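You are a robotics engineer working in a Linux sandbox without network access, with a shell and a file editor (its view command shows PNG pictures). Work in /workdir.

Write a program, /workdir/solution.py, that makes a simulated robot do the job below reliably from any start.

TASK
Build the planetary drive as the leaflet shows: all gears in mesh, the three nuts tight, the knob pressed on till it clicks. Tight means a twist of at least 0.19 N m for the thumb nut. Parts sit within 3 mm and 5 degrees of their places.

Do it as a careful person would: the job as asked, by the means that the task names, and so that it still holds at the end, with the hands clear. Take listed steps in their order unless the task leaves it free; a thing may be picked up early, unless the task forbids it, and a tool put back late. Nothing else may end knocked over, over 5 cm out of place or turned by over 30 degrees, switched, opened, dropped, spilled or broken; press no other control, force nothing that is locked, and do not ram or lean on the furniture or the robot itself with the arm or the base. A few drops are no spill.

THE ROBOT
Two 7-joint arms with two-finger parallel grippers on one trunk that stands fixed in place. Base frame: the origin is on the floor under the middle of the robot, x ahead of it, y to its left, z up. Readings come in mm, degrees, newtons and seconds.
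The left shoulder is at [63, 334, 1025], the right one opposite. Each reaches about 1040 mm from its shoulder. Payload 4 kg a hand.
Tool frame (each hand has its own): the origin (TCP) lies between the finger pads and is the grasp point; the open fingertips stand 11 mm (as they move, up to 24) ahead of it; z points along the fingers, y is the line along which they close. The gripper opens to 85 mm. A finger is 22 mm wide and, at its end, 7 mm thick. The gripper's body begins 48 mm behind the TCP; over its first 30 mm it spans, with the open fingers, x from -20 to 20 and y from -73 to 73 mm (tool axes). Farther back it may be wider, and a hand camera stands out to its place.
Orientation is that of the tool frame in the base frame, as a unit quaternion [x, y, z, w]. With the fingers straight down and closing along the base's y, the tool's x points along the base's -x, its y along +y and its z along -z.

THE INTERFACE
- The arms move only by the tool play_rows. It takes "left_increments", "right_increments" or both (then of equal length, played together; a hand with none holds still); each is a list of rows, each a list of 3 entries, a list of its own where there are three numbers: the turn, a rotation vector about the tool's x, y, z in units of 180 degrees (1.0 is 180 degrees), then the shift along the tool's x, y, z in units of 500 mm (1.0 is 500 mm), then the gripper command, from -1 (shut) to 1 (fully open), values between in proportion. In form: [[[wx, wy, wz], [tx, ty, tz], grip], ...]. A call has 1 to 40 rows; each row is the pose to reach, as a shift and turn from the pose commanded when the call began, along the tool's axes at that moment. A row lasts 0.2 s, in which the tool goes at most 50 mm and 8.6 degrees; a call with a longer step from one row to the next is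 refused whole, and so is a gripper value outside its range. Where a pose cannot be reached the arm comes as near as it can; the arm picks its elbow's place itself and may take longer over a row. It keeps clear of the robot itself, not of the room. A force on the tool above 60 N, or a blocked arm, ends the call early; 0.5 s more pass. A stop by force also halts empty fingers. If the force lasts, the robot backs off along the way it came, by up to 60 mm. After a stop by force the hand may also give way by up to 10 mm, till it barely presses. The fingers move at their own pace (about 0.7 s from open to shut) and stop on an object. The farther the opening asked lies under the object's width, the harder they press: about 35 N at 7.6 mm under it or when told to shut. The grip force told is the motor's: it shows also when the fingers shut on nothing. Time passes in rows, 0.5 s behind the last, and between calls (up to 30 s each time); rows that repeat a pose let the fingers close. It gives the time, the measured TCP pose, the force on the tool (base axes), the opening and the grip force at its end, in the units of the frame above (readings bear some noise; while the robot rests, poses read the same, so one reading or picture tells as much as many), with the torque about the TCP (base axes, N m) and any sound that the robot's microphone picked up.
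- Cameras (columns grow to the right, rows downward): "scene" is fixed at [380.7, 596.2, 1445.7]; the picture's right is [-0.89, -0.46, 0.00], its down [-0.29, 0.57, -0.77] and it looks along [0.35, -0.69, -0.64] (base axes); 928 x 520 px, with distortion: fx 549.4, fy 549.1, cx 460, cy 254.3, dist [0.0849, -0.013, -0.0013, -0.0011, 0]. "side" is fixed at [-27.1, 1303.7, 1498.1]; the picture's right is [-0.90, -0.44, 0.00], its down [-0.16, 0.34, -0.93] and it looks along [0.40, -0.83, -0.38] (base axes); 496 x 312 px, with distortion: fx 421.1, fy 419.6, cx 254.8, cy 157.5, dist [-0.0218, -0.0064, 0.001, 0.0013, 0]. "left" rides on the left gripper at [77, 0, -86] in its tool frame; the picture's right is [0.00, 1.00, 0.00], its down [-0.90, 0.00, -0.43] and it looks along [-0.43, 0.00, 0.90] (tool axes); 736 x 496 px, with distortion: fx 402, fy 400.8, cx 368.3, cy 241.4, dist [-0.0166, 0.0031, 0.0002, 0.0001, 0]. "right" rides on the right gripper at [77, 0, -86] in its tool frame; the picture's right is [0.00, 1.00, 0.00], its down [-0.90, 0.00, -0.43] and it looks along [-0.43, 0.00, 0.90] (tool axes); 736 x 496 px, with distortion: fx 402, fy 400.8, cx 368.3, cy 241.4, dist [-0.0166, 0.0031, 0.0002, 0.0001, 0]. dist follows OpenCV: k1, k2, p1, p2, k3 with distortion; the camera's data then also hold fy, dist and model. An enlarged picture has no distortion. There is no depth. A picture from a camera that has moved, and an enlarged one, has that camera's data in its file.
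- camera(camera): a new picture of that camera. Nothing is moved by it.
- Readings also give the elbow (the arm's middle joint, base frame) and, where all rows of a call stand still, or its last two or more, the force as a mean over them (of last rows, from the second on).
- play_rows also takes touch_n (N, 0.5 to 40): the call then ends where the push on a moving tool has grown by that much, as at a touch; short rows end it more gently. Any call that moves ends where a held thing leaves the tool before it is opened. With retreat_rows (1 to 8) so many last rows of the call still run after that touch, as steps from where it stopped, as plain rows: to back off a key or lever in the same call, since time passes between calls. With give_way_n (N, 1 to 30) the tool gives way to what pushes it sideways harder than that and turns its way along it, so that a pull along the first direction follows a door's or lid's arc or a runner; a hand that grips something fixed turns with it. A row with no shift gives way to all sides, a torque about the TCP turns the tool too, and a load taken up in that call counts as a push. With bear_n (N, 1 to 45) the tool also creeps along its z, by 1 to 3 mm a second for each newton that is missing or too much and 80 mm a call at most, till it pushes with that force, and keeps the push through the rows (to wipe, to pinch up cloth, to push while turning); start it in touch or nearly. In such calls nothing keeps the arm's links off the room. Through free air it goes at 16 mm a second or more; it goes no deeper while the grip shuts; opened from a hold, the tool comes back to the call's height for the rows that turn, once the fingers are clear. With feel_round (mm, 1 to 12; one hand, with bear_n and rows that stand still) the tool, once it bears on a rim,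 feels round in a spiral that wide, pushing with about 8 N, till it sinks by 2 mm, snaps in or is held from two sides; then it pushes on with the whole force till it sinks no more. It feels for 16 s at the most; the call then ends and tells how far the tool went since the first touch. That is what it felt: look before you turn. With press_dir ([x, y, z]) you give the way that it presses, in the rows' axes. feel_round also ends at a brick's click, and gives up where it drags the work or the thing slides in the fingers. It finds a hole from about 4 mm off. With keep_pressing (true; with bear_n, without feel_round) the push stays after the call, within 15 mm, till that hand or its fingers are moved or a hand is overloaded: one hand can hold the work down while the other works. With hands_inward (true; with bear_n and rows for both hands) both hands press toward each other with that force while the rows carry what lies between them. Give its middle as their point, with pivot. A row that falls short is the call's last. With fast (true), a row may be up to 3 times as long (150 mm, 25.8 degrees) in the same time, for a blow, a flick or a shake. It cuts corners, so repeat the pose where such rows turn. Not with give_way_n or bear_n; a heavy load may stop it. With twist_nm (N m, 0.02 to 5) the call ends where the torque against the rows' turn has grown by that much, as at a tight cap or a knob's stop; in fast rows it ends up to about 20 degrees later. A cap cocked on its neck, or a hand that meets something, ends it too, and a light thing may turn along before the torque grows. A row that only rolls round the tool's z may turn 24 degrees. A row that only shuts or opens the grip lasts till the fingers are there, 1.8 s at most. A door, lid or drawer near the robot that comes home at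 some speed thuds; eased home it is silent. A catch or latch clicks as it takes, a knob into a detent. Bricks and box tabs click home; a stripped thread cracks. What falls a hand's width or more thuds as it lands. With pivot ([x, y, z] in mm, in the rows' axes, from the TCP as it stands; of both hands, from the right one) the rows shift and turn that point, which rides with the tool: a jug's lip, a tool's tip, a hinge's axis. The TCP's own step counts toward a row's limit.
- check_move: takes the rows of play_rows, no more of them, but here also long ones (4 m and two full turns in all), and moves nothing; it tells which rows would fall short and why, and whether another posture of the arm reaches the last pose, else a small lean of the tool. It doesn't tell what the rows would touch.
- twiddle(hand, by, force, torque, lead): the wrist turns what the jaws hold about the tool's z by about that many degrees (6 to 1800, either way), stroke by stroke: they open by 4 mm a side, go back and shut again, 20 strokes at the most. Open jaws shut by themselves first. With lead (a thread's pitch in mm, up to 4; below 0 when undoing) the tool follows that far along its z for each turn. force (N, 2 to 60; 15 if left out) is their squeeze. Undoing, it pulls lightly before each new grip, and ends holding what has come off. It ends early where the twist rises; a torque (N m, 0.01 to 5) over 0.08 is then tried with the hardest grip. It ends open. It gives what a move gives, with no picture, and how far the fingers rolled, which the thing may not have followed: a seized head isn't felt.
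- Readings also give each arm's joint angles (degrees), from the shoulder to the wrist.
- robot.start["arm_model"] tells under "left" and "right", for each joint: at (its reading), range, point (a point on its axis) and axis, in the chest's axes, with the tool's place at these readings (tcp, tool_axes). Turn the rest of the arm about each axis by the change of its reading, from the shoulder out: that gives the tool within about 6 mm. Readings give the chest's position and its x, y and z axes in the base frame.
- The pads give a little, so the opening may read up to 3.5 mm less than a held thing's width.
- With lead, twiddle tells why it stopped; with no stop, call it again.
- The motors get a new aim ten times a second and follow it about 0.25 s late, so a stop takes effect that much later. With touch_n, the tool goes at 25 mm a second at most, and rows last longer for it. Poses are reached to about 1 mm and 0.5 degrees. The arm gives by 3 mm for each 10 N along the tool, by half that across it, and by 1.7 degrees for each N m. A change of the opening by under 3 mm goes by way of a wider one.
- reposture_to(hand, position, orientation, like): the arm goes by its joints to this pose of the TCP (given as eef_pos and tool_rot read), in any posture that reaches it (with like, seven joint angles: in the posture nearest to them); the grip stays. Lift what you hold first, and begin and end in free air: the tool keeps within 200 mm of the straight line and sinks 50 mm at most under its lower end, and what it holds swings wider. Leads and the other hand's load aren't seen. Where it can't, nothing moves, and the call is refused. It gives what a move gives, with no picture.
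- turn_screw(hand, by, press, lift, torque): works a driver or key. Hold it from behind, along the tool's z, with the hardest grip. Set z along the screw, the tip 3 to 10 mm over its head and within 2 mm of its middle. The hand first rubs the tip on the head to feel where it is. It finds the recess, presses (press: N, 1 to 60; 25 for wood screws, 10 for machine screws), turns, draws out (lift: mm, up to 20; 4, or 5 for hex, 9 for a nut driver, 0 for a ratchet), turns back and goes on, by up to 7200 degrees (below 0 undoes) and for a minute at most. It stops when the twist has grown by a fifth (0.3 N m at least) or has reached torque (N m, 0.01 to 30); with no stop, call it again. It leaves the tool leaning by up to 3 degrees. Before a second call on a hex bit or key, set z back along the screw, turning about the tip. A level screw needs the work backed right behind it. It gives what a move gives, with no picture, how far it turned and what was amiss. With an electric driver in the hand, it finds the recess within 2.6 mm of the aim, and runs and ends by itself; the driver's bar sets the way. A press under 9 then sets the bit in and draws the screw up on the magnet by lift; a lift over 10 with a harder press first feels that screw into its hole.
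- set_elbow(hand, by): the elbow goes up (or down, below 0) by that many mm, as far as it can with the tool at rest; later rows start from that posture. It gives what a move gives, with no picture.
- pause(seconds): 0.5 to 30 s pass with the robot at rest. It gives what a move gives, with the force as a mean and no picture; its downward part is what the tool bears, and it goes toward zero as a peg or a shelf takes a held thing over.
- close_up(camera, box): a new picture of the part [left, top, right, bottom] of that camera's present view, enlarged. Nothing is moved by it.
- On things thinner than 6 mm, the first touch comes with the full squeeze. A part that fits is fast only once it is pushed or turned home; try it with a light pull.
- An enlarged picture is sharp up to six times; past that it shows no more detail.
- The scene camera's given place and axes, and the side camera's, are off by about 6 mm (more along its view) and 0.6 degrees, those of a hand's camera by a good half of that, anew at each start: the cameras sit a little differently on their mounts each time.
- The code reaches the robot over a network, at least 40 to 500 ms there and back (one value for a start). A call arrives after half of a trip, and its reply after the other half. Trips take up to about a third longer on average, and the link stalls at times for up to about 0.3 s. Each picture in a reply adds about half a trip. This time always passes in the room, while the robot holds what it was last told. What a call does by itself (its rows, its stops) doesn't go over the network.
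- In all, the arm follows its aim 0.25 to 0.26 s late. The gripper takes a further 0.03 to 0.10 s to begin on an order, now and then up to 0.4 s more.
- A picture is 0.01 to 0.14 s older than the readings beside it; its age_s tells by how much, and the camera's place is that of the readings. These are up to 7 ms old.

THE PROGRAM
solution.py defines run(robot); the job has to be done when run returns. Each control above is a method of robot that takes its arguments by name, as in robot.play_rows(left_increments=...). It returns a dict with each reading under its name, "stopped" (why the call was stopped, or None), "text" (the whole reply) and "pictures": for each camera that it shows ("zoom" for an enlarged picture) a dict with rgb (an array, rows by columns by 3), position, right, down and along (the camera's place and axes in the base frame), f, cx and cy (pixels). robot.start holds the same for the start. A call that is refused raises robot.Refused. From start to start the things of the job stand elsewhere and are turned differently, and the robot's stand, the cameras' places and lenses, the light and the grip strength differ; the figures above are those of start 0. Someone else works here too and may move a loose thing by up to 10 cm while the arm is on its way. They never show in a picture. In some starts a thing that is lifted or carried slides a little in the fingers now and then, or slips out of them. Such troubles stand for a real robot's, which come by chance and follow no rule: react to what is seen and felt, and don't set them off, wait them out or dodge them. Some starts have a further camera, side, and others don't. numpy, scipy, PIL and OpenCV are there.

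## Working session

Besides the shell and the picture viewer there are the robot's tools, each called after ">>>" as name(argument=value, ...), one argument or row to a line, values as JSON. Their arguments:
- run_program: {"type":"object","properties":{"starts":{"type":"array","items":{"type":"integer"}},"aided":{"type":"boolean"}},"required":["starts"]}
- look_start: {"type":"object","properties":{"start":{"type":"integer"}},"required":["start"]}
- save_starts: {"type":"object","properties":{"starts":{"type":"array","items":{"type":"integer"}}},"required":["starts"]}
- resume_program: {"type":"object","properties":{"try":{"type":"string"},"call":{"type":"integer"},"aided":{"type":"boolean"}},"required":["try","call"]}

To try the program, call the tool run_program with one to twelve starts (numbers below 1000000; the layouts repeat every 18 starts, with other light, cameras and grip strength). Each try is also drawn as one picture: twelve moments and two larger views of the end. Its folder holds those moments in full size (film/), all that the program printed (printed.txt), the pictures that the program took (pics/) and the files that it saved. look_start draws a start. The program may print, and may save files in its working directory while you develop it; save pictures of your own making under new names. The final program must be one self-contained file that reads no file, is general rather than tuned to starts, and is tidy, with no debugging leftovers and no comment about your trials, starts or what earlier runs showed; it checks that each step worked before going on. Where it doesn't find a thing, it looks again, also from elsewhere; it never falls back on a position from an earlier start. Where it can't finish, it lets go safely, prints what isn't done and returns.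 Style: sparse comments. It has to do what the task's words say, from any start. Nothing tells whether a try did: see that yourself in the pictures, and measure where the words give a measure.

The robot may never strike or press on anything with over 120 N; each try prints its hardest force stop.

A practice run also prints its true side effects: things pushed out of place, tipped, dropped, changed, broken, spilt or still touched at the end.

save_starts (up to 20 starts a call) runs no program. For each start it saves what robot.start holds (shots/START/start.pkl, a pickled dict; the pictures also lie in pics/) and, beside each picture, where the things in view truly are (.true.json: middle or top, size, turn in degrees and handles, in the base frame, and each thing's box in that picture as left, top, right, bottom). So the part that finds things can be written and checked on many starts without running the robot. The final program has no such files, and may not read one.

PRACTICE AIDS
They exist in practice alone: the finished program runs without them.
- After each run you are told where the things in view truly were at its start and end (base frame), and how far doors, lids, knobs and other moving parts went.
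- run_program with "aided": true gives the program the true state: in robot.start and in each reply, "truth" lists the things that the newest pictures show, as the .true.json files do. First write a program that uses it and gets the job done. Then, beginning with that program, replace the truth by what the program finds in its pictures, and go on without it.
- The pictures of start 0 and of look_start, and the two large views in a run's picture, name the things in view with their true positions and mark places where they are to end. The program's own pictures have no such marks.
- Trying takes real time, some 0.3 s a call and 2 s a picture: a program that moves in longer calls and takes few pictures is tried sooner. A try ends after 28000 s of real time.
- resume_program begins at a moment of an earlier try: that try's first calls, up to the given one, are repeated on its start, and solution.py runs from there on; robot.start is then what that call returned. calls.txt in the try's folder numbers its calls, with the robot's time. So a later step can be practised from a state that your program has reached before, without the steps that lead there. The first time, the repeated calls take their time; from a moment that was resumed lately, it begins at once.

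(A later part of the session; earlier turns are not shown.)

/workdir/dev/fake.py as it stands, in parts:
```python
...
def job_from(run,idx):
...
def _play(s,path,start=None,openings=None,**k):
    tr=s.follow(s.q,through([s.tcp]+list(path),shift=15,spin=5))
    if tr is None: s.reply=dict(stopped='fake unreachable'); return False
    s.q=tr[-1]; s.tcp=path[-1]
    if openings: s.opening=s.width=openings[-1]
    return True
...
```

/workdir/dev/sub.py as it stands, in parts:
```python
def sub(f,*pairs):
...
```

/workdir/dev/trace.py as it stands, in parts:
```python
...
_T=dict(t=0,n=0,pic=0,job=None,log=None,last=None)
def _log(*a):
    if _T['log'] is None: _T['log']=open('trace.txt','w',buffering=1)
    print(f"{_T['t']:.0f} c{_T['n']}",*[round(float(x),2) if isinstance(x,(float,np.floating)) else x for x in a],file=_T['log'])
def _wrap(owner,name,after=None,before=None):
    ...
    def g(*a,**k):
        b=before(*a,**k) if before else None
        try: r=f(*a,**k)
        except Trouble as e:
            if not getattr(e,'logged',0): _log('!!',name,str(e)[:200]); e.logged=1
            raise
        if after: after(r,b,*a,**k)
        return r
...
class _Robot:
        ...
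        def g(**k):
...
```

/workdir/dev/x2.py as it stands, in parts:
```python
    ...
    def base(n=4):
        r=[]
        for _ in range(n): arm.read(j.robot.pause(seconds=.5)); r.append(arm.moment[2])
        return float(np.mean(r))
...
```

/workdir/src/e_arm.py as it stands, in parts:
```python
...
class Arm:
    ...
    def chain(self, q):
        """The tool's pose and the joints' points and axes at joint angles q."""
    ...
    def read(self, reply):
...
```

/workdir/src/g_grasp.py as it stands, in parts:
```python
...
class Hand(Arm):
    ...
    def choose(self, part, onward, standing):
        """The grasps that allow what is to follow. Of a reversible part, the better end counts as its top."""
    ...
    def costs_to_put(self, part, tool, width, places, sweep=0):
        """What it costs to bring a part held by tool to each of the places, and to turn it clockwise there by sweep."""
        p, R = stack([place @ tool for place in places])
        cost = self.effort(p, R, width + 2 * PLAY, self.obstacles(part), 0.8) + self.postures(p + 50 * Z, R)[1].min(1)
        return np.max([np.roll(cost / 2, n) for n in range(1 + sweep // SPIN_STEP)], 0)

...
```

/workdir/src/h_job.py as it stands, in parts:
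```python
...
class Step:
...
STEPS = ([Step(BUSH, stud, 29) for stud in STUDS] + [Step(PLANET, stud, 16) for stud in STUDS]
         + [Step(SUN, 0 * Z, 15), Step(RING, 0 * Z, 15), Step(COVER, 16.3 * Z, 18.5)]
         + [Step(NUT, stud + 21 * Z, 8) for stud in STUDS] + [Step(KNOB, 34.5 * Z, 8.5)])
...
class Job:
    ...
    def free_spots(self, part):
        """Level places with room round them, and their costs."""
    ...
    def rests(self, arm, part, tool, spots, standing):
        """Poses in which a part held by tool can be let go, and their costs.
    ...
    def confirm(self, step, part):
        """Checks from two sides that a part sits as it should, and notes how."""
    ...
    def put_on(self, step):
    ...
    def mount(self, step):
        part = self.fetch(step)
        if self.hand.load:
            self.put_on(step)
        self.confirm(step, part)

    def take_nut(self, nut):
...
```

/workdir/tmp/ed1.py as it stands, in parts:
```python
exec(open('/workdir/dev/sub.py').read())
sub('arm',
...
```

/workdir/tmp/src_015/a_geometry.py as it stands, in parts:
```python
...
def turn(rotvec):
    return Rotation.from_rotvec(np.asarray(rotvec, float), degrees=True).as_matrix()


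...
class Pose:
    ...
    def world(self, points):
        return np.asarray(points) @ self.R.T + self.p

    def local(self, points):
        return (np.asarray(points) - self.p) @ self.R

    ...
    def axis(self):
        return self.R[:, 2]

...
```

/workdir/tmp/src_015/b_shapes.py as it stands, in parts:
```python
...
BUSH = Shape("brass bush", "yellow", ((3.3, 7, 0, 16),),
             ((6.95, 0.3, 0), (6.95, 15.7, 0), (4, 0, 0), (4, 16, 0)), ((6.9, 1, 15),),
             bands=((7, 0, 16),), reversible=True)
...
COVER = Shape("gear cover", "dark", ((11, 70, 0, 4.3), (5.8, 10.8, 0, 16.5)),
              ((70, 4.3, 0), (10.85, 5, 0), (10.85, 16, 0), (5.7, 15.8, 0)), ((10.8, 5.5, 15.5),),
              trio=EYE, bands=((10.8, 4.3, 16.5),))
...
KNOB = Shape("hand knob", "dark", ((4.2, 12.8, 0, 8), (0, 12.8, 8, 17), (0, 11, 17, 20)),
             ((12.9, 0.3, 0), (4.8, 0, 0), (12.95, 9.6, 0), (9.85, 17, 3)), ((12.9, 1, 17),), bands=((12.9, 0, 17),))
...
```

```bash
cd /workdir && cat src/a_geometry.py src/b_shapes.py src/d_room.py
```

```text
"""Builds the planetary drive: bushes, planets, sun, ring, cover, thumb nuts, knob."""
from copy import copy
from dataclasses import dataclass, field, replace
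from functools import cached_property
from itertools import combinations, product
from operator import itemgetter

import cv2
import numpy as np
from scipy.ndimage import binary_fill_holes
from scipy.optimize import least_squares
from scipy.spatial.transform import Rotation

# Lengths are in mm, angles in degrees, forces in N.
X, Y, Z = np.eye(3)
second = itemgetter(1)


class Trouble(Exception):
    """A step did not go as planned."""


def norm(v):
    return np.linalg.norm(v, axis=-1)


def unit(v):
    v = np.asarray(v, float)
    return v / np.maximum(norm(v), 1e-9)[..., None]


def turn(rotvec):
    return Rotation.from_rotvec(np.asarray(rotvec, float), degrees=True).as_matrix()


def rotvec(R):
    return Rotation.from_matrix(R).as_rotvec(degrees=True)


def wrap(angle, period=360):
    return (angle + period / 2) % period - period / 2


def heading(v):
    return np.degrees(np.arctan2(v[..., 1], v[..., 0]))


def toward(angle):
    a = np.radians(angle)
    return np.stack([np.cos(a), np.sin(a), np.zeros_like(a)], -1)


def angle_between(a, b):
    return np.degrees(np.arctan2(norm(np.cross(a, b)), np.sum(a * b, -1)))


def swing(a, b):
    """The shortest turn from direction a to direction b."""
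    axis = np.cross(a, b)
    if norm(axis) < 1e-9:
        axis = np.cross(a, X if abs(a[0]) < 0.9 else Y)
    return turn(unit(axis) * angle_between(a, b))


@dataclass(frozen=True, eq=False)
class Pose:
    p: np.ndarray
    R: np.ndarray = field(default_factory=lambda: np.eye(3))

    def __matmul__(self, other):
        return Pose(self.p + self.R @ other.p, self.R @ other.R)

    def __add__(self, shift):
        return Pose(self.p + shift, self.R)

    def inv(self):
        return Pose(-self.R.T @ self.p, self.R.T)

    def world(self, points):
        return np.asarray(points) @ self.R.T + self.p

    def local(self, points):
        return (np.asarray(points) - self.p) @ self.R

    def turned(self, R, about):
        return Pose(about + R @ (self.p - about), R @ self.R)

    def spun(self, angle):
        return Pose(self.p, self.R @ turn(angle * Z))

    def levelled(self, height=0):
        return self.turned(swing(self.axis, Z), self.at(height))

    def at(self, height):
        return self.p + height * self.axis

    @property
    def axis(self):
        return self.R[:, 2]

    @property
    def tilt(self):
        return angle_between(self.axis, Z)

    @property
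    def yaw(self):
        return heading(self.levelled().R[:, 0])


# ---------------------------------------------------------------- the parts

@dataclass(frozen=True, eq=False)
class Shape:
    """A turned part; z runs up its axis from its foot."""
    name: str
    tint: str
    solids: tuple             # (bore radius, outer radius, bottom, top)
    rims: tuple               # circular edges: (radius, z, fillet)
    walls: tuple = ()         # cylinders seen in outline: (radius, bottom, top)
    teeth: int = 0            # a tooth lies on +x
    flank: tuple = ()         # (radius, half thickness) along a tooth
    trio: "Shape" = None      # repeated at the three studs
    bands: tuple = ()         # where to grip, the first one for mounting: (half width, bottom, top)
    reversible: bool = False  # either face may be up

    @property
    def radius(self):
        return max(s[1] for s in self.solids)

    @property
    def height(self):
        return max(s[3] for s in self.solids)

    @property
    def period(self):
        return 360 / self.teeth if self.teeth else 120 if self.trio else 0

    @cached_property
    def hulls(self):
        """The corners of convex pieces that make up the shape."""
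        pieces = []
        for bore, outer, *ends in self.solids:
            arcs = np.arange(0, 360, 20)[:, None] + [0, 10, 20] if bore > 20 else [np.linspace(0, 360, int(16 + outer / 2))]
            pieces += [np.vstack([r * toward(arc) + z * Z for r, z in product((outer, bore)[:1 + (bore > 20)], ends)])
                       for arc in arcs]
        return pieces


STUDS = 40.5 * toward(np.array([0., 120, 240]))
PLATE_HEIGHT, BOARD_HEIGHT = 58, 8

STUD = Shape("stud", "grey", ((0, 3, 0, 29),), ((2.75, 0, 0), (1.95, 28.7, 0)), ((2.85, 1, 27.5),))
BASE = Shape("drive base", "grey", ((0, 79, -PLATE_HEIGHT, -0.7), (0, 4, 0, 10.5)),
             ((78.9, -0.7, 0), (3.85, 0, 0), (3.85, 9.7, 0)), ((3.9, 1, 8.5),), trio=STUD)
BUSH = Shape("brass bush", "yellow", ((3.3, 7, 0, 16),),
             ((6.95, 0.3, 0), (6.95, 15.7, 0), (4, 0, 0), (4, 16, 0)), ((6.9, 1, 15),),
             bands=((7, 0, 16),), reversible=True)
PLANET = Shape("planet gear", "blue", ((7.2, 25.2, 0, 15),),
               ((7.2, 0.8, 0), (7.2, 14.2, 0), (8, 0, 0), (8, 15, 0), (18.85, 0, 0), (18.85, 15, 0)),
               teeth=15, flank=((19.3, 2.55), (21.3, 2.5), (23, 1.85), (25, 0.7)),
               bands=((25, 0, 15),), reversible=True)
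SUN = Shape("sun gear", "yellow", ((0, 20.7, 0, 15), (0, 5.2, 15, 34.5), (0, 3.8, 34.5, 43)),
            ((14.4, 0, 0), (14.4, 15, 0), (5.15, 15, 0), (5.2, 34.2, 0), (3.75, 42.4, 0)),
            ((5.2, 17, 33.5), (3.75, 35.5, 42)),
            teeth=12, flank=((14.8, 2.3), (17, 2.4), (18.5, 1.9), (20.5, 0.8)), bands=((5.2, 16, 34), (20.5, 0, 15)))
RING = Shape("ring gear", "red", ((60.3, 75.6, 0, 15),), ((75.6, 0.3, 0), (75.6, 14.7, 0)),
             teeth=42, flank=((60.6, 1.1), (66.2, 3.9)), bands=((7.6, 0, 15),), reversible=True)
EYE = Shape("eye", "dark", (), ((3.9, 4.5, 0), (6, 4.5, 0)))
COVER = Shape("gear cover", "dark", ((11, 70, 0, 4.3), (5.8, 10.8, 0, 16.5)),
              ((70, 4.3, 0), (10.85, 5, 0), (10.85, 16, 0), (5.7, 15.8, 0)), ((10.8, 5.5, 15.5),),
              trio=EYE, bands=((10.8, 4.3, 16.5),))
NUT = Shape("thumb nut", "grey", ((3.3, 7, 0, 5), (3.3, 12.2, 5, 14)),
            ((7, 0, 0), (4, 0, 0), (3.25, 0.7, 0), (12.3, 5.3, 0), (12.1, 13.9, 0), (7, 14, 0), (4, 14, 0),
             (3.35, 13.3, 0)), ((7, 0.5, 4.5), (12.3, 5.5, 13.5)), bands=((12.4, 5, 14),))
KNOB = Shape("hand knob", "dark", ((4.2, 12.8, 0, 8), (0, 12.8, 8, 17), (0, 11, 17, 20)),
             ((12.9, 0.3, 0), (4.8, 0, 0), (12.95, 9.6, 0), (9.85, 17, 3)), ((12.9, 1, 17),), bands=((12.9, 0, 17),))
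KIT = {RING: 1, COVER: 1, PLANET: 3, SUN: 1, BUSH: 3, KNOB: 1, NUT: 3}


def inside(shape, points, skin=0.15):
    r, z = np.hypot(points[..., 0], points[..., 1]), points[..., 2]
    hit = np.zeros(r.shape, bool)
    for bore, outer, bottom, top in shape.solids:
        hit |= (r > bore + skin if bore else True) & (r < outer - skin) & (z > bottom + skin) & (z < top - skin)
    if shape.teeth:
        radii, halves = np.transpose(shape.flank)
        off = r * np.radians(abs(wrap(heading(points), shape.period)))
        hit &= (r < radii[0] - 0.7) | (r > radii[-1] + 0.7) | (off < np.interp(r, radii, halves) - skin)
    return hit


def outline(shape, eye):
    """Points and tangents of the edges seen from eye, all in the shape's frame."""
    points, tangents = [], []
    for r, z, fillet in shape.rims:
        out = toward(np.linspace(0, 360, int(20 + 12 * r ** 0.5), endpoint=False))
        rim = r * out + z * Z
        if fillet:
            sight = eye - rim
            normal = unit(sight[:, 2:] * out - np.sum(sight * out, 1)[:, None] * Z) * np.sign(sight[:, 2:])
            keep = normal[:, 2] > 0
            points.append((rim + fillet * normal)[keep])
            tangents.append(unit(np.cross(sight, normal))[keep])
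        else:
            points.append(rim)
            tangents.append(np.cross(Z, out))
    for (r, bottom, top), side in product(shape.walls, (-1, 1)):
        if norm(eye[:2]) > 1.2 * r:
            out = toward(heading(eye) + side * np.degrees(np.arccos(r / norm(eye[:2]))))
            heights = np.linspace(bottom, top, int(1.2 * (top - bottom) * norm(unit(eye)[:2])) + 1)
            points.append(r * out + heights[:, None] * Z)
            tangents.append(np.tile(Z, (len(heights), 1)))
    if shape.teeth:
        radii, halves = np.transpose(shape.flank)
        out = toward(np.arange(shape.teeth) * shape.period)
        across = np.cross(Z, out)
        for r, side, z in product(np.linspace(radii[0] + 0.6, radii[-1] - 0.6, 3), (-1, 1), (1.5, 13.5)):
            low, half, high = np.interp([r - 0.5, r, r + 0.5], radii, halves)
            points.append(r * out + side * half * across + z * Z)
            tangents.append(unit(out + side * (high - low) * across))
    labels = np.concatenate([np.full(len(p), i) for i, p in enumerate(points)])
    points, tangents = np.vstack(points), np.vstack(tangents)
    rays = points[:, None] + unit(eye - points)[:, None] * np.geomspace(0.5, 40, 14)[:, None]
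    seen = ~inside(shape, rays).any(1)
    points, tangents, labels = points[seen], tangents[seen], labels[seen]
    for stud in STUDS if shape.trio else ():
        p, t, l = outline(shape.trio, eye - stud)
        points, tangents, labels = np.vstack([points, p + stud]), np.vstack([tangents, t]), np.r_[labels, l + 100]
    return points, tangents, labels


# ---------------------------------------------------------------- obstacles

def signed(*gaps):
    """Distance to a solid, from the gaps to its faces."""
    return np.sqrt(sum(np.maximum(g, 0) ** 2 for g in gaps)) + np.minimum(np.maximum.reduce(gaps), 0)


@dataclass(eq=False)
class Box:
    pose: Pose
    low: tuple
    high: tuple
    slope: float = 90   # of the face at low x

    def distance(self, points):
        local = self.pose.local(points)
        x, y, z = np.moveaxis(np.maximum(self.low - local, local - self.high), -1, 0)
        if self.slope < 90:
            a = np.radians(self.slope)
            return signed(y, np.maximum.reduce([x, z, (local - self.low) @ [-np.sin(a), 0, np.cos(a)]]))
        return signed(x, y, z)

    def hulls(self):
        local = np.array(list(product(*np.linspace(self.low, self.high, 8).T)))
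        local[:, 0] = np.maximum(local[:, 0], self.low[0] + (local[:, 2] - self.low[2]) / np.tan(np.radians(self.slope)))
        return [self.pose.world(local)]


@dataclass(eq=False)
class Balls:
    centres: np.ndarray
    radii: np.ndarray

    def distance(self, points):
        return np.minimum.reduce([norm(points - c) - r for c, r in zip(self.centres, self.radii)])


@dataclass(eq=False)
class Part:
    shape: Shape
    pose: Pose
    doubt: float = 0
    mounted: bool = False

    @property
    def middle(self):
        return self.pose.at(self.shape.height / 2)

    def distance(self, points):
        local = self.pose.local(points)
        pieces = [(local, self.shape)] + [(local - stud, self.shape.trio) for stud in STUDS if self.shape.trio]
        gaps = []
        for p, shape in pieces:
            r, z = np.hypot(p[..., 0], p[..., 1]), p[..., 2]
            for bore, outer, bottom, top in shape.solids:
                gaps.append(signed(np.maximum(bore - r, r - outer) if bore > 20 else r - outer,
                                   np.maximum(bottom - z, z - top)))
        return np.minimum.reduce(gaps) - self.doubt

    def hides(self, eye, points, margin=0.8):
        start, hit = self.pose.local(points), False
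        way = self.pose.local(eye) - start + 1e-9
        closest = -np.sum(start[..., :2] * way[..., :2], -1) / norm(way[..., :2]) ** 2
        for bore, outer, *ends in self.shape.solids:
            enter, leave = np.sort([(z - start[..., 2]) / way[..., 2] for z in ends], 0).clip(0, 1)
            r = norm(start[..., :2] + np.array([enter, leave, closest.clip(enter, leave)])[..., None] * way[..., :2])
            hit |= (leave > enter) & (r.min(0) < outer + margin) & (r.max(0) > bore - margin)
        return hit

    def hulls(self):
        return [self.pose.world(hull) for hull in self.shape.hulls]

    @property
    def foot(self):
        return np.vstack(self.hulls())[:, 2].min()

    @property
    def top(self):
        return np.vstack(self.hulls())[:, 2].max()


def clearance(obstacles, centres, radii=0):
    """The least gap between the obstacles and the balls along the last but one axis of centres."""
    gaps = np.full(centres.shape[:-2], 100.)
    flat = centres.reshape(-1, 3)
    middle = (flat.min(0) + flat.max(0)) / 2
    spread = norm(flat - middle).max() + np.max(radii)
    for obstacle in obstacles:
        if obstacle.distance(middle) < spread + 100:
            gaps = np.minimum(gaps, (obstacle.distance(centres) - radii).min(-1))
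    return gaps


def fingertip(opening):
    """How far the fingertips stand ahead of the TCP."""
    return np.sqrt(57.15 ** 2 - (opening / 2 - 5.6) ** 2) - 32.8


def hand_balls(opening):
    """Rows of (x, y, z, radius) that cover the hand in the tool frame, with more margin far from the tips."""
    y, tip = opening / 2, fingertip(opening)
    half = [(x, y + dy, tip - 0.3, 0.3) for x in (-10.7, 0, 10.7) for dy in (0.3, 6.7)]
    half += [(x, y + 3.5, tip - dz, 3.7) for x in (-7.5, 0, 7.5) for dz in (3.7, 11, 19, 28)]
    half += [(0, y + 7, tip - dz, 7.5) for dz in (12, 22, 32)]
    half += [(x, y + dy, tip - dz, 11) for x in (-7, 7) for dy, dz in ((8, 44), (23, 50))]
    half += [(0, 42 + y / 2, -45 - y / 3, 19), (0, 56 + y / 5, -64 - y / 3, 19), (0, 16, -68, 27)]
    half += [(-42, 7, -93, 19), (-42, 7, -108, 19), (81, 12, -98, 23), (62, 32, -151, 22), (62, 11, -151, 22)]
    whole = [(0, 0, -115, 46), (0, 0, -160, 46), (0, 0, -210, 48), (0, 0, -260, 56), (0, 0, -310, 64)]
    return np.array(half + [(x, -y, z, r) for x, y, z, r in half] + whole)


@dataclass
class Fingers:
    tool: Pose
    opening: float

    def hides(self, eye, points):
        y, tip = self.opening / 2, fingertip(self.opening)
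        blocks = [((-12.5, y - 0.5, tip - 40), (12.5, y + 14, tip + 2)), ((-22, y - 2, -100), (22, y + 36, tip - 35)),
                  ((-22, y + 10, -100), (22, 80, tip - 55)), ((-22, -1, -100), (22, 45, -46))]
        hit = False
        for mirror in ([1, 1, 1], [1, -1, 1]):
            start = self.tool.local(eye) * mirror
            pace = 1 / (self.tool.local(points) * mirror - start + 1e-9)
            for low, high in blocks:
                a, b = (low - start) * pace, (high - start) * pace
                enter, leave = np.minimum(a, b).max(-1), np.maximum(a, b).min(-1)
                hit |= (enter < leave) & (enter < 1) & (leave > 0)
        return hit
```

```bash
cd /workdir && cat dev/trace.py dev/fake.py dev/sum.sh dev/mkstate.py dev/common.py dev/sub.py build.sh; ls runs
```

```text
# ==== dev trace
import time as _time, functools as _ft, pickle as _pk, traceback as _tb
np.set_printoptions(precision=2,suppress=True,linewidth=200)
_T=dict(t=0,n=0,pic=0,job=None,log=None,last=None)
def _log(*a):
    if _T['log'] is None: _T['log']=open('trace.txt','w',buffering=1)
    print(f"{_T['t']:.0f} c{_T['n']}",*[round(float(x),2) if isinstance(x,(float,np.floating)) else x for x in a],file=_T['log'])
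def _wrap(owner,name,after=None,before=None):
    f=owner[name] if isinstance(owner,dict) else getattr(owner,name)
    def g(*a,**k):
        b=before(*a,**k) if before else None
        try: r=f(*a,**k)
        except Trouble as e:
            if not getattr(e,'logged',0): _log('!!',name,str(e)[:200]); e.logged=1
            raise
        if after: after(r,b,*a,**k)
        return r
    if isinstance(owner,dict): owner[name]=g
    else: setattr(owner,name,g)
class _Robot:
    def __init__(s,r): s.r=r; s.start=r.start; s.Refused=r.Refused
    def __getattr__(s,n):
        def g(**k):
            _T['n']+=1
            try: o=getattr(s.r,n)(**k)
            except s.r.Refused as e: _log('REFUSED',n,str(e)[:150]); raise
            _T['t']=o.get('t',_T['t'])
            side='left' if 'left_increments' in k else 'right'
            opts={a:b for a,b in k.items() if a in('touch_n','bear_n','twist_nm')}
            if o.get('heard') or (o.get('stopped') and not opts) or 'out of reach' in o['text']: _log('  *',n,o.get('heard'),str(o.get('stopped'))[:110],'OOR'*('out of reach' in o['text']))
            if opts: _log('    ',opts,'STOP' if o['stopped'] else '',np.array(o[side+'_eef_pos']),np.array(o[side+'_wrist_force']),o[side+'_gripper_width'])
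            return o
        return g
def _last(r,b,*a,**k): _T['last']=r[1]; _T.setdefault('sc',[]).append(round(float(r[1]),2))
_wrap(globals(),'fit',_last)
_wrap(globals(),'locate',lambda r,b,s,g,V:_log('  locate',s.name,len(V),r[0].p,'tilt',round(r[0].tilt),r[1]))
_wrap(Arm,'calibrate',lambda r,b,a,p:_log('calib',a.side,len(r),a.mount.p,a.tone))
_wrap(Room,'spot_parts',lambda r,b,m,*a:_log('spot',[(p.shape.name[-4:],*p.pose.p[:2].round().astype(int).tolist(),round(float(p.doubt),1)) for p in m.parts if p not in b]),lambda m,*a:list(m.parts))
_wrap(Room,'spot_on_base',lambda r,b,m,*a:_log('spot base',[(p.shape.name[-4:],*p.pose.p[:2].round().astype(int).tolist(),round(float(p.doubt),1)) for p in m.parts if p not in b]),lambda m,*a:list(m.parts))
def _b(j): _T['sc']=[]; return j.room.base.pose
_wrap(Job,'inspect',lambda r,b,j:_log('  inspect',j.hand.side,j.room.base.pose.p-b.p,wrap(j.room.base.pose.yaw-b.yaw),_T['sc'][0],_T['sc'][-1]),_b)
_wrap(Job,'base_stayed',lambda r,b,j:_log('  stayed',r,_T['last']))
_wrap(Hand,'reach_for',lambda g,b,a,p,*x:_log('  reach',a.side,p.shape.name,'lean',round(np.degrees(np.arctan2(g.tool.R[2,0],-g.tool.R[2,2]))),'world',round(180-a.tcp.tilt),'cost',g.cost,'glance',_T['last'],x[1:]))
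def _g(a): _T['sc']=[]; return a.hold
_wrap(Hand,'gauge_load',lambda r,b,a:_log('  load',a.hold.at(a.load.shape.height/2)-b.at(a.load.shape.height/2),rotvec(a.hold.R@b.R.T),_T['sc'][:2],max(_T['sc'][-27:]),a.width),_g)
_wrap(Job,'offer',lambda g,b,j,s:_log('  offer',g.p))
for _n in('slide_on','start_nut','press_knob'): _wrap(Job,_n,lambda r,b,j,s,g:_log('  inserted',r,j.hand.tcp.p-g.p))
_wrap(Job,'confirm',lambda r,b,j,s,p:_log('  seated',j.seat(s).local(p.pose.p),wrap(p.pose.yaw-j.seat(s).yaw,s.shape.period or 1e-6),_T['last']))
_wrap(Job,'tighten',lambda r,b,j,s:_log('  tight',j.seat(s).local(j.seated[s].pose.p)))
_wrap(Job,'set_down',lambda r,b,j,standing:_log('  set down',standing))
for _n in('recover','survey','rearrange'): _wrap(Job,_n,None,lambda *a,_n=_n:_log(_n))
def _state(j):
    f=lambda P:[P.p.round(3).tolist(),rotvec(P.R).round(3).tolist()]; m=j.room
    box=lambda B:[(f(b.pose),np.array(b.low,float).tolist(),np.array(b.high,float).tolist(),b.slope) for b in B]
    return dict(call=_T['n'],bench=f(m.bench),depth=float(m.depth),furn=box(m.furniture),boards=box(m.boards),parts=[(p.shape.name,f(p.pose),float(p.doubt),p.mounted) for p in m.parts],
      arms=[(f(a.mount),np.mean(a.offsets,0).tolist(),None if a.tone is None else a.tone.tolist(),a.parked,float(a.opening)) for a in j.arms],hands=[j.arms.index(a) for a in j.hands],hand=j.hand and j.arms.index(j.hand),
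      seated=[(STEPS.index(s),m.parts.index(p)) for s,p in j.seated.items()],done=len(j.done),model=j.robot.start['arm_model'])
def _step(j,s):
    _log('STEP',STEPS.index(s),s.shape.name)
    with open('states.txt','a') as o: o.write(repr(_state(j))+'\n')
_wrap(Job,'carry_out',None,_step)
if 'STATE' in globals():
    def _prepare(j):
        g=lambda a:Pose(np.array(a[0]),turn(a[1])); m=j.room; S=STATE; shapes={s.name:s for s in(BASE,*KIT)}
        box=lambda B:[Box(g(a),np.array(l),np.array(h),s) for a,l,h,s in B]
        m.bench,m.depth,m.furniture,m.boards=g(S['bench']),S['depth'],box(S['furn']),box(S['boards']); m.parts=[Part(shapes[n],g(a),d,k) for n,a,d,k in S['parts']]; m.base=m.parts[0]
        for a,(mo,o,t,pk,op) in zip(j.arms,S['arms']): a.mount=g(mo); a.offsets=[np.array(o)]*30; a.tone=t and np.array(t); a.parked=pk; a.opening=op
        j.hands=[j.arms[i] for i in S['hands']]; j.hand=None if S['hand'] is None else j.arms[S['hand']]
        j.seated={STEPS[s]:m.parts[p] for s,p in S['seated']}; j.done=STEPS[:S['done']]
    Job.prepare=_prepare
    _co=Job.carry_out
    Job.carry_out=lambda j,s:None if s in j.done or STEPS.index(s)>STATE.get('last',99) else _co(j,s)
_run=run
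def run(robot):
    r=_Robot(robot)
    if 'STATE' in globals():
        _T['n']=STATE['call']
        st=dict(r.pause(seconds=.5)); st['arm_model']=STATE['model']; st['pictures']={h:r.camera(camera=h)['pictures'][h] for h in('left','right')}; r.start=st
    try: _run(r)
    except Exception: _log(_tb.format_exc()); raise
    _log('END')
ATTEMPTS=5
def _pm(a,*poses,**pace):
    tr=a.follow(a.q,through([a.tcp,*poses],shift=15,spin=5)); return tr and (tr[-1],len(through([a.tcp,*poses],**pace)))
def _am(r,b,a,*p,**k):
    if b:
        e=a.chain(a.q)[1][3]-a.chain(b[0])[1][3]
        if norm(e)>12: _log('   elbow',a.side,b[1],e.round(),a.q.round(),b[0].round())
_wrap(Arm,'move',_am,_pm)
_wrap(Hand,'twist',lambda r,b,a,x:_T.setdefault('tw',[]).append(round(float(r),2)))
_wrap(Job,'pull_up',lambda r,b,j,*a:_log('  pull_up',r,_T.pop('tw'),j.hand.reply[j.hand.side+'_finger_force']))
def _late(j,*a):
    if _T['t']>2900: raise Trouble('dev time limit')
_wrap(Job,'recover',None,_late)
exec(open('/workdir/dev/common.py').read())
class Fake:
    class Refused(Exception): pass
    def __init__(s,n): s.start=pickle.load(open(f'/workdir/shots/{n%18}/start.pkl','rb'))
def job_from(run,idx):
    d=glob.glob(f'/workdir/runs/{run}')[0]; S=[eval(l) for l in open(d+'/states.txt')]; S=S[idx] if idx<0 else [s for s in S if s['call']==idx][0]
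    r=Fake(int(d.split('start')[1])); r.start['arm_model']=S['model']; j=Job(r)
    g=lambda a:Pose(np.array(a[0]),turn(a[1])); m=j.room
    box=lambda B:[Box(g(a),np.array(l),np.array(h),s) for a,l,h,s in B]
    m.bench,m.depth,m.furniture,m.boards=g(S['bench']),S['depth'],box(S['furn']),box(S['boards']); m.parts=[Part(SHAPES[n],g(a),d,k) for n,a,d,k in S['parts']]; m.base=m.parts[0]
    j.hands=[j.arms[i] for i in S['hands']]; j.hand=None if S['hand'] is None else j.arms[S['hand']]
    j.seated={STEPS[s]:m.parts[p] for s,p in S['seated']}; j.done=STEPS[:S['done']]
    for a in j.arms: a.park()
    return j
def _play(s,path,start=None,openings=None,**k):
    tr=s.follow(s.q,through([s.tcp]+list(path),shift=15,spin=5))
    if tr is None: s.reply=dict(stopped='fake unreachable'); return False
    s.q=tr[-1]; s.tcp=path[-1]
    if openings: s.opening=s.width=openings[-1]
    return True
def _rep(s,q): s.q=q; s.tcp=s.chain(q)[0]
Arm.play=_play; Arm.reposture=_rep
for d in /workdir/runs/$1*; do echo "== $d $(tail -1 $d/trace.txt)"; grep -E '!!|  \*|REFUSED|rearrange|set down|survey|Traceback|Error|inserted False|stayed False|pull_up False' $d/trace.txt | grep -v 'snap' | cut -c1-${2:-150} | head -${3:-14}; done
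import sys,glob
run,call=sys.argv[1],int(sys.argv[2])
S=[eval(l) for l in open(glob.glob(f'/workdir/runs/{run}*/states.txt')[0])]
S=[s for s in S if s['call']==call][0]
if len(sys.argv)>3: S['last']=int(sys.argv[3])
open('/workdir/dev/state.py','w').write('STATE='+repr(S)+'\n')
import glob,json,pickle,os,sys,time
exec(''.join(open(f).read() for f in sorted(glob.glob('/workdir/src/*.py'))))
np.set_printoptions(precision=2,suppress=True,linewidth=190)
def loadpic(f):
    c=json.load(open(f[:-3]+'json')); c['rgb']=cv2.imread(f)[...,::-1]; return c
def mnt(x): return Pose(np.array(x[:3],float),turn(x[3:]))
def draw(view,items,w=600,gamma=.6):
    im=(255*(view.rgb[...,::-1]/255)**gamma).astype('u1').copy()
    for shape,pose in items:
        P=pose.world(outline(shape,pose.local(view.pose.p))[0]); P=P[view.sees(P)]
        for u in view.project(P): cv2.circle(im,tuple(int(x*16) for x in u),20,(0,255,0),-1,cv2.LINE_AA,4)
    return cv2.resize(im,(w,int(w*im.shape[0]/im.shape[1])),interpolation=cv2.INTER_AREA)
def sheet(ims,cols,out='/workdir/tmp/a.png'):
    rows=[];w=max(i.shape[1] for i in ims)
    for k in range(0,len(ims),cols):
        r=ims[k:k+cols]; h=max(i.shape[0] for i in r)
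        rows.append(np.hstack([cv2.copyMakeBorder(i,0,h-i.shape[0],0,w-i.shape[1],0) for i in r]+[np.zeros((h,w,3),'u1')]*(cols-len(r))))
    cv2.imwrite(out,np.vstack(rows))
def dims(shape,pose,views,reach=.4):
    f=[match_edges(shape,pose,v,reach) for v in views]
    P,N,W,S,L=(np.concatenate(c) for c in zip(*f)); P=pose.local(P); N=N@pose.R; out=[]
    for l in np.unique(L):
        k=L==l; p=P[k].copy()
        if l>=100: p-=STUDS[norm(p[:,None,:2]-STUDS[:,:2]).argmin(1)]
        J=np.c_[np.sum(unit(p*[1,1,0])*N[k],1),N[k][:,2]]; x=np.zeros(2)
        if shape.teeth and len(shape.rims)+2*len(shape.walls)<=l:
            J[:,0]=np.sum(np.cross(Z,unit(p*[1,1,0]))*N[k],1)*np.sign(wrap(heading(p),shape.period))
        for s in (.5,.3,.15,.1,.1):
            w=S[k]/(1+((W[k]-J@x)/s)**2); x=np.linalg.solve(J.T*w@J+.05*np.eye(2),J.T*w@W[k])
        out.append(f'[{l}: r{norm(p[:,:2]).mean():.1f}{x[0]:+.2f} z{p[:,2].mean():.1f}{x[1]:+.2f} q{w.mean():.1f}]')
    return ' '.join(out)
def unpack(d):
    g=Pose(*d['given']); pic=dict(rgb=cv2.imdecode(d['rgb'],1),position=g.p,right=g.R[:,0],down=g.R[:,1],along=g.R[:,2],f=d['focal'][0],fy=d['focal'][1],cx=d['centre'][0]+.5,cy=d['centre'][1]+.5,dist=d['dist'])
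    v=View(pic,g.inv()@Pose(*d['pose'])); v.foreground=[Fingers(g@LENS.inv(),d['width'])]; v.side=d['side']; return v
def load(run):
    D=pickle.load(open(glob.glob(f'/workdir/runs/{run}*/data.pkl')[0],'rb'))
    D['survey']=[unpack(d) for d in D['survey']]; D['close']=[(t,[unpack(d) for d in V]) for t,V in D['close']]; D['bench']=Pose(*D['bench']); return D
SHAPES={s.name:s for s in(BASE,BUSH,PLANET,SUN,RING,COVER,NUT,KNOB)}
RUNS=['005']+[f'012_start{s}' for s in (0,2,4,5,8,9,10,11)]
def toned(D):
    B=Pose(np.r_[D['bench'].p[:2],745],D['bench'].R); cells=grid(B,(0,0),(520,900),8)
    for side in ('left','right'):
        V=[v for v in D['survey'] if v.side==side]
        if V:
            b=bench_colour(np.vstack([sample(v.chroma(),v.project(cells))[v.sees(cells)] for v in V[:6]]))
            for v in V+[v for t,W in D['close'] for v in W if v.side==side]: v.tone=b
    return D
def sub(f,*pairs):
    import glob
    f=glob.glob('/workdir/src/*'+f+'.py')[0] if '/' not in f else f
    s=open(f).read()
    for a,b in pairs:
        assert s.count(a)==1,(f,a,s.count(a))
        s=s.replace(a,b)
    open(f,'w').write(s)
cd /workdir; cat src/*.py "$@" > solution.py; python3 -m pyflakes solution.py 2>/dev/null; python3 -c "import solution" && wc -l solution.py
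002_start0
003_start0
004_start0
005_start1
006_start15
007_start15
008_start15
009_start15
010_start15
011_start15
012_start0
012_start10
012_start11
012_start2
012_start4
012_start5
012_start8
012_start9
013_start11
013_start15
014_start15
015_start0
015_start1
015_start10
015_start11
015_start2
015_start3
015_start4
015_start5
015_start9
016_start3
017_start3
018_start3
019_start3
020_start3
021_start4
```

```bash
cd /workdir && cat src/c_vision.py; cat tmp/t1.py; grep -n -i cover -A12 runs/015_start3/trace.txt | grep -E 'STEP|offer|inserted|seated' | head
```

```text
# ---------------------------------------------------------------- pictures

class View:
    """A picture with its camera; mount corrects the camera's given place, tone is the bench's colour in it."""

    def __init__(self, picture, mount=Pose(np.zeros(3)), tone=None):
        self.rgb = np.ascontiguousarray(picture["rgb"], np.uint8)
        axes = np.array([picture[k] for k in ("right", "down", "along")], float).T
        self.given = Pose(np.array(picture["position"], float), Rotation.from_matrix(axes).as_matrix())
        self.pose = self.given @ mount
        self.focal = np.array([picture["f"], picture.get("fy", picture["f"])])
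        self.centre = np.array([picture["cx"], picture["cy"]]) - 0.5
        self.dist = np.array(picture.get("dist", np.zeros(5)), float)
        self.size = np.array(self.rgb.shape[1::-1])
        self.tone, self.layers = tone, {}
        self.foreground, self.screens = [], []

    def project(self, points):
        v = self.pose.local(points)
        depth = np.maximum(v[..., 2], 1)
        x, y = np.clip(v[..., 0] / depth, -1.5, 1.5), np.clip(v[..., 1] / depth, -1.5, 1.5)
        k1, k2, p1, p2, k3 = self.dist
        r2 = x * x + y * y
        gain = 1 + r2 * (k1 + r2 * (k2 + r2 * k3))
        bent = [x * gain + 2 * p1 * x * y + p2 * (r2 + 2 * x * x), y * gain + 2 * p2 * x * y + p1 * (r2 + 2 * y * y)]
        return np.stack(bent, -1) * self.focal + self.centre

    def rays(self, pixels):
        flat = (np.reshape(pixels, (-1, 1, 2)) - self.centre) / self.focal
        flat = cv2.undistortPoints(flat, np.eye(3), self.dist)[:, 0]
        return unit(np.c_[flat, np.ones(len(flat))]) @ self.pose.R.T

    def on_level(self, pixels, z):
        rays = self.rays(pixels)
        return self.pose.p + rays * (z - self.pose.p[2]) / np.minimum(rays[:, 2:], -1e-3)

    def scale(self, point):
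        return self.focal[0] / max(self.pose.local(point)[2], 1)

    def sees(self, points, border=3):
        pixels = self.project(points)
        seen = ((pixels > border) & (pixels < self.size - 1 - border)).all(-1)
        for screen in self.foreground + self.screens:
            seen &= ~screen.hides(self.pose.p, points)
        return seen

    def behind(self, screens):
        view = copy(self)
        view.screens = screens
        return view

    def box(self, point, radius):
        """The part of the picture to enlarge for a ball of that radius."""
        slant = norm(point - self.pose.p) / max(self.pose.local(point)[2], 1)
        half = self.size / 2 * np.clip(2 * radius * self.scale(point) * slant ** 0.5 / self.size[1], 1 / 6, 0.98)
        middle = np.clip(self.project(point), half, self.size - half)
        return [int(v) for v in np.r_[middle - half, middle + half].round()]

    def layer(self, blur):
        """The smoothed logarithm of the picture, in which edges don't depend on the light."""
        level = int(np.clip(round(2 * np.log2(max(blur, 1))), 0, 6))
        if level not in self.layers:
            smooth = cv2.GaussianBlur(self.rgb.astype(np.float32), (0, 0), 2 ** (level / 2))
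            self.layers[level] = np.log(smooth + np.float32(4 + 0.12 * self.rgb.mean()))
        return self.layers[level]

    def chroma(self, blur=1):
        """Log ratios red/green and blue/green, which shadows leave alone, and the log brightness."""
        logs = np.log(cv2.GaussianBlur(self.rgb.astype(np.float32), (0, 0), blur) + 3)
        return np.dstack([logs[..., 0] - logs[..., 1], logs[..., 2] - logs[..., 1], logs[..., 1]])

    @cached_property
    def tints(self):
        """A mask for each kind of colour, and one ("any") for all that the fingers leave open."""
        red, blue, light = np.moveaxis(self.chroma() - self.tone, -1, 0)
        bench = (np.hypot(red, blue) < 0.055) & (light > -1.3)
        grey = ~bench & (abs(red - 0.1) < 0.09) & (abs(blue + 0.07) < 0.1)
        masks = dict(bench=bench, wood=(abs(red - 0.32) < 0.11) & (abs(blue + 0.4) < 0.1), grey=grey,
                     dark=grey & (light < -0.62), yellow=(blue < -0.55) & (abs(red - 0.3) < 0.3), blue=blue > 0.25,
                     red=red > 0.75, green=(red < -0.2) & (blue < -0.1), any=True)
        pixels = np.dstack(np.meshgrid(*(np.arange(1.5, n, 4) for n in self.size)))
        free = self.behind([]).sees(self.pose.p + 300 * self.rays(pixels), -1).reshape(pixels.shape[:2])
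        free = cv2.resize(free.astype(np.uint8), tuple(self.size))
        return {name: free * mask for name, mask in masks.items()}

    def silhouette(self, hulls, shrink=1):
        mask = np.zeros(self.size[::-1] // shrink, np.uint8)
        for points in hulls:
            cv2.fillConvexPoly(mask, cv2.convexHull(((self.project(points) + 0.5) // shrink).astype(np.int32)), 1)
        return mask


def sample(image, pixels):
    return cv2.remap(image, np.asarray(pixels, np.float32), None, cv2.INTER_LINEAR, borderMode=cv2.BORDER_REPLICATE)


def match_edges(shape, pose, view, reach):
    """For each edge point in sight: its normal, the way to the picture's edge, and that edge's strength."""
    points, tangents, labels = outline(shape, pose.local(view.pose.p))
    points = pose.world(points)
    seen = view.sees(points)
    points, labels = points[seen], labels[seen]
    normals = unit(np.cross(tangents[seen] @ pose.R.T, view.pose.p - points))
    if not len(points):
        return points, normals, np.zeros(0), np.zeros(0), labels
    scale = view.scale(pose.p)
    reach = max(reach, 1.5 / scale)
    step = max(reach / 6, 0.6 / scale)
    ticks = np.arange(-14, 15) * step
    pixels = view.project(points)
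    across = view.project(points + normals) - pixels
    lines = pixels[:, None] + across[:, None] * ticks[:, None]
    along = (across[:, ::-1] * [1, -1])[:, None] * max(0.25, 1.5 / scale)
    image = view.layer(0.7 * step * scale)
    profile = sum(sample(image, lines + k * along) for k in (-1, 0, 1)) / 3
    change = profile[:, 2:] - profile[:, :-2]
    grey = change.mean(2, keepdims=True)
    slope = norm(grey + 2 * (change - grey))
    before, here, after = slope[:, :-2], slope[:, 1:-1], slope[:, 2:]
    relief = np.maximum(here - np.percentile(slope, 35, axis=1)[:, None], 0) * (here >= before) * (here >= after)
    strength = relief ** 2 / (relief ** 2 + 0.04 ** 2)
    best = (np.sqrt(relief * strength) * np.exp(-0.5 * (ticks[2:-2] / reach) ** 2)).argmax(1)
    a, b, c, strength = (v[np.arange(len(best)), best] for v in (before, here, after, strength))
    ways = ticks[2:-2][best] + step * np.clip(0.5 * (c - a) / np.maximum(2 * b - a - c, 1e-6), -0.5, 0.5)
    return points, normals, ways, strength, labels


FREE, UPRIGHT, FLAT = (0, 1, 2, 3, 4, 5), (0, 1, 2, 5), (0, 1, 5)


def fit(shape, pose, views, reaches=(2, 1.2, 0.7, 0.4, 0.25, 0.2), free=FREE):
    """Moves pose till the shape's edges lie on those of the views. Gives it and the share of edges found."""
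    free, score = list(free), 0
    for reach in reaches:
        found = [match_edges(shape, pose, view, reach) for view in views]
        points, normals, ways, strength, _ = (np.concatenate(column) for column in zip(*found))
        if len(points) < 20:
            return pose, 0
        middle = pose.at(shape.height / 2)
        J = np.c_[normals, np.cross(points - middle, normals) / shape.radius][:, free]
        slack = max(0.5 * reach, 0.7 / max(view.scale(middle) for view in views))
        step = np.zeros(6)
        for spread in (3, 1.5, 1):
            weights = strength / (1 + ((ways - J @ step[free]) / (spread * slack)) ** 2)
            step[free] = np.linalg.solve(J.T * weights @ J + 0.05 * np.eye(len(free)), J.T * weights @ ways)
        pose = pose.turned(turn(np.degrees(step[3:] / shape.radius)), middle) + step[:3]
        score = np.mean(strength * np.exp(-0.5 * ((ways - J @ step[free]) / (2 * slack)) ** 2))
    return pose, score


def miss(a, rays_a, b, rays_b):
    """By what angle (radians) rays from eyes a and b pass each other."""
    normal = np.cross(rays_a, rays_b)
    square = np.maximum(np.sum(normal ** 2, -1), 1e-9)
    far_a, far_b = (np.sum(np.cross(b - a, rays) * normal, -1) / square for rays in (rays_b, rays_a))
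    return normal @ (b - a) / np.sqrt(square) / np.maximum(np.hypot(far_a, far_b), 100)


def solve_mount(views):
    """The camera's true seat, from features that the views share, and how unsure it is."""
    sift, features = cv2.SIFT_create(1500, contrastThreshold=0.02, enable_precise_upscale=True), []
    for view in views:
        grey = cv2.cvtColor(view.rgb, cv2.COLOR_RGB2GRAY)
        keys, marks = sift.detectAndCompute(cv2.convertScaleAbs(grey, alpha=200 / np.percentile(grey, 95)), None)
        if len(keys) > 20:
            rays = view.rays([key.pt for key in keys])
            seen = view.sees(view.pose.p + 300 * rays)
            features.append((view.given, rays[seen] @ view.pose.R, marks[seen]))

    def misses(x, a, rays_a, b, rays_b):
        a, b = (given @ Pose(x[:3], turn(x[3:])) for given in (a, b))
        return miss(a.p, rays_a @ a.R.T, b.p, rays_b @ b.R.T)

    pairs = []
    for (a, rays_a, marks_a), (b, rays_b, marks_b) in combinations(features, 2):
        matches = [(m.queryIdx, m.trainIdx) for m, n in cv2.BFMatcher().knnMatch(marks_a, marks_b, 2)
                   if m.distance < 0.7 * n.distance]
        if len(matches) > 10 and norm(a.p - b.p) > 30:
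            i, j = np.transpose(matches)
            sound = abs(misses(np.zeros(6), a, rays_a[i], b, rays_b[j])) < 0.04
            pairs.append((a, rays_a[i[sound]], b, rays_b[j[sound]]))
    if not pairs:
        raise Trouble("a hand camera shows nothing to calibrate on")
    result = least_squares(lambda x: np.concatenate([misses(x, *pair) * 1000 for pair in pairs] + [x / 20]),
                           np.zeros(6), loss="cauchy", f_scale=0.8)
    doubt = np.sqrt(np.diag(np.linalg.pinv(result.jac.T @ result.jac))[:3].max()) * 0.7
    return Pose(result.x[:3], turn(result.x[3:])), doubt


exec(open('/workdir/dev/fake.py').read())
L=lambda g:round(np.degrees(np.arctan2(g.tool.R[2,0],-g.tool.R[2,2])))
j=job_from('015_start0',-1); arm=j.hand=j.arms[1]; arm.parked=False
part=[p for p in j.room.parts if p.shape is BUSH and p.pose.tilt>60][0]
spots=list(j.free_spots(part)); print([(s.round().tolist(),round(c,1)) for s,c in spots])
print([ (round(float(o.distance(part.middle)),1)) for o in arm.obstacles(part)])
p0=part.pose
for dz in (0,1,2):
  part.pose=p0+dz*Z
  G=arm.grasps(part,False); print(dz,len(G),[(L(g),round(float(g.cost),1)) for g in G[:8]])
  for g in G[:3]:
    places,cost=j.rests(part,g.tool,spots,False); print(np.min(cost+arm.costs_to_put(part,g.tool,g.width,places)))
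part.pose=p0; ob=arm.obstacles(part)
for lean in (-40,-30,-20,20,30,40,50):
    R=stance(90 if lean<0 else -90,lean)[None]; p=part.middle[None]-22*R[:,:,2]; b=hand_balls(19)
    print(lean,arm.postures(p,R)[1].min().round(1),[round(float((o.distance(spread(b,p,R))-b[:,3]).min()),1) for o in ob])
117:492 c293 STEP 8 gear cover
126-531 c316   offer [ 717.17 -108.24  844.19]
128-536 c317   inserted True [-0.25  0.04  0.75]
130-545 c324   seated [-1.04 -0.4   0.94] -0.2 0.83
131-545 c324 STEP 9 thumb nut
178-940 c489 STEP 9 thumb nut
190-1046 c566 STEP 9 thumb nut
202-1155 c642 STEP 9 thumb nut
214-1262 c719 STEP 9 thumb nut
```

```bash
cd /workdir && cat > tmp/ed2.py <<'EOF'
exec(open('/workdir/dev/sub.py').read())
sub('job',("Step(COVER, 16.3 * Z, 18.5)","Step(COVER, 17 * Z, 17.8)"),
("""        if self.hand.load:
            self.put_on(step)
        self.confirm(step, part)
""","""        held = self.hand.load
        if held:
            self.put_on(step)
        if not held or step.shape is not KNOB:   # the click is the knob's proof
            self.confirm(step, part)
"""))
sub('/workdir/dev/trace.py',("""_wrap(Job,'pull_up',lambda r,b,j,*a:_log('  pull_up',r,_T.pop('tw'),j.hand.reply[j.hand.side+'_finger_force']))
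""","""_wrap(Hand,'stroke',lambda r,b,a,n,s,sw,tw,slow=False:_log('  stroke',r,sw,tw,_T.pop('tw',''),n.pose.p[2]-s.p[2]))
"""),("for _n in('recover','survey','rearrange')","for _n in('recover','survey','rearrange','make_room')"),
("np.array(o[side+'_wrist_force']),o[side+'_gripper_width'])","np.array(o[side+'_wrist_force']),o[side+'_gripper_width'],*([o[side+'_moment'],o[side+'_finger_force'],round(Pose(0*Z,Rotation.from_quat(o[side+'_tool_rot']).as_matrix()@turn(180*X)).yaw)] if 'twist_nm' in k else []))"))
sub('/workdir/dev/fake.py',("def _play(s,path,start=None,openings=None,**k):","def _play(s,path,openings=None,**k):"),("s.tcp=path[-1]","s.aim=s.tcp=path[-1]"),("s.tcp=s.chain(q)[0]","s.aim=s.tcp=s.chain(q)[0]"))
EOF
python3 tmp/ed2.py; sh build.sh dev/trace.py
cat > tmp/t2.py <<'EOF'
exec(open('/workdir/dev/fake.py').read())
L=lambda g:round(np.degrees(np.arctan2(g.tool.R[2,0],-g.tool.R[2,2])))
for run,call in (('015_start4',174),('015_start0',-1),('015_start9',-1),('015_start1',-1)):
  j=job_from(run,call)
  for part in [p for p in j.room.parts if not p.mounted and p.pose.tilt>60]:
    print(run,part.shape.name,j.room.bench.local(part.middle),j.room.depth,part.doubt)
    part.doubt=0
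    spots=j.free_spots(part)
    for arm in j.hands:
      for a in j.arms: a.parked=a is not arm
      for standing in (True,False):
        def onward(arm,grasp):
            places,cost=j.rests(arm,part,grasp.tool,spots,standing)
            return np.min(cost+arm.costs_to_put(part,grasp.tool,grasp.width,places))
        t=time.time(); G=sorted(arm.choose(part,onward,standing),key=lambda g:g.cost)
        print('  ',arm.side,standing,len(G),[(L(g),round(float(g.cost),1)) for g in G[:4]],round(time.time()-t,1))
EOF
python3 tmp/t2.py
```

```text
1991 solution.py
015_start4 brass bush [ 53.48 503.69   7.29] 523.9999999999999 1.0
   left True 6 [(72, 7.5), (72, 8.5), (64, 8.9), (56, 9.4)] 0.7
   left False 69 [(90, 4.1), (-90, 4.2), (80, 4.7), (100, 4.9)] 5.4
015_start0 brass bush [140.12  13.47   6.13] 524.0 0.0
   left True 0 [] 0.2
   left False 0 [] 0.4
   right True 0 [] 0.2
   right False 8 [(60, 9.9), (-50, 10.1), (50, 10.1), (-40, 10.2)] 0.9
015_start1 brass bush [207.13 439.62  63.85] 526.0 0.0
   left True 0 [] 0.2
   left False 0 [] 0.6
   right True 0 [] 0.2
   right False 0 [] 0.6
```

```bash
cd /workdir && cat > tmp/t3.py <<'EOF'
exec(open('/workdir/dev/fake.py').read())
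j=job_from('015_start1',-1)
for p in j.room.parts:
    if p.shape is BUSH: print(p.mounted,j.room.base.pose.local(p.middle),p.pose.axis@j.room.base.pose.R,p.doubt)
j=job_from('015_start9',-1)
for p in j.room.parts:
    if p.shape is BUSH: print(p.mounted,j.room.bench.local(p.middle),p.pose.axis,p.doubt)
print([(j.room.bench.local(b.pose.world(b.low)).round(),j.room.bench.local(b.pose.world(b.high)).round()) for b in j.room.furniture])
EOF
python3 tmp/t3.py; sh dev/sum.sh 015_start9 150 12; sh dev/sum.sh 015_start1 150 6 | head -8
```

```text
True [40.84  0.07  8.47] [0. 0. 1.] 0.0
True [-20.1   34.97   8.57] [0. 0. 1.] 0.0
False [-7.33 20.12  4.26] [-0.16 -0.99  0.01] 0.0
False [320. 274.   8.] [0. 0. 1.] 2.607828601115008
False [204.  24.   8.] [0. 0. 1.] 2.6249803853778495
False [ 46. 108.   8.] [0. 0. 1.] 2.7674641657589976
[(array([   0., 1020.,    0.]), array([ 524., 3000.,  130.])), (array([ 299., 1020.,    0.]), array([ 524., 3000.,  500.])), (array([329., 187.,   0.]), array([521., 613., 270.])), (array([275., 865.,   0.]), array([ 521., 1019.,  270.])), (array([ 99., 825.,   0.]), array([221., 951.,  30.]))]
== /workdir/runs/015_start9 245 c98 END
159 c62 rearrange
216 c87 !! set_down the brass bush can't be brought to its place as it is held
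221 c89 !! set_down the brass bush can't be brought to its place as it is held
225 c91 !! set_down the brass bush can't be brought to its place as it is held
228 c92 !! set_down the brass bush can't be brought to its place as it is held
231 c93 !! set_down the brass bush can't be brought to its place as it is held
== /workdir/runs/015_start1 726 c348 END
159 c69 !! offer the brass bush can't be brought to its place as it is held
174 c76   set down True
252 c125   * play_rows None stopped in row 9 (right hand): the held thing left the tool; the commanded pose is now the measured one 
252 c125 !! move the right arm was stopped: stopped in row 9 (right hand): the held thing left the tool; the commanded pose is now the measured one
340 c176 rearrange
384 c196 !! rearrange the fingers have no room at the brass bush
== /workdir/runs/015_start10 1325 c817 END
```

```bash
cd /workdir && head -c 100 dev/state.py; for r in 016 017 018 019 020; do head -2 runs/${r}_start3/trace.txt | cut -c1-100; done; python3 dev/mkstate.py 015_start3 324; sh build.sh dev/state.py dev/trace.py
```

```text
STATE={'call': 489, 'bench': [[516.278, -527.493, 740.513], [0.0, 0.0, -0.1]], 'depth': 525.99999999950 c497      {'touch_n': 5}  [ 756.6 -116.2  848.8] [-0.1 -0.5 -0.1] 33.5
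951 c498   reach right thumb nut lean 16 world 16 cost 2.45 glance 0.82 (120,)
950 c497      {'touch_n': 5}  [ 755.6 -116.3  848.1] [ 0.  -0.5  0. ] 33.8
950 c497   reach right thumb nut lean 16 world 16 cost 2.45 glance 0.86 (120,)
950 c497      {'touch_n': 5}  [ 755.4 -115.4  847.9] [ 0.  -0.5  0. ] 33.8
952 c499   reach right thumb nut lean 16 world 16 cost 2.45 glance 0.86 (120,)
950 c497      {'touch_n': 5}  [ 755.4 -115.4  847.9] [ 0.  -0.5  0. ] 33.8
952 c499   reach right thumb nut lean 16 world 16 cost 2.45 glance 0.86 (120,)
950 c497      {'touch_n': 5}  [ 755.7 -116.   848.4] [-0.8  0.3 -0.9] 33.8
950 c497   reach right thumb nut lean 16 world 16 cost 2.45 glance 0.87 (120,)
1992 solution.py
```

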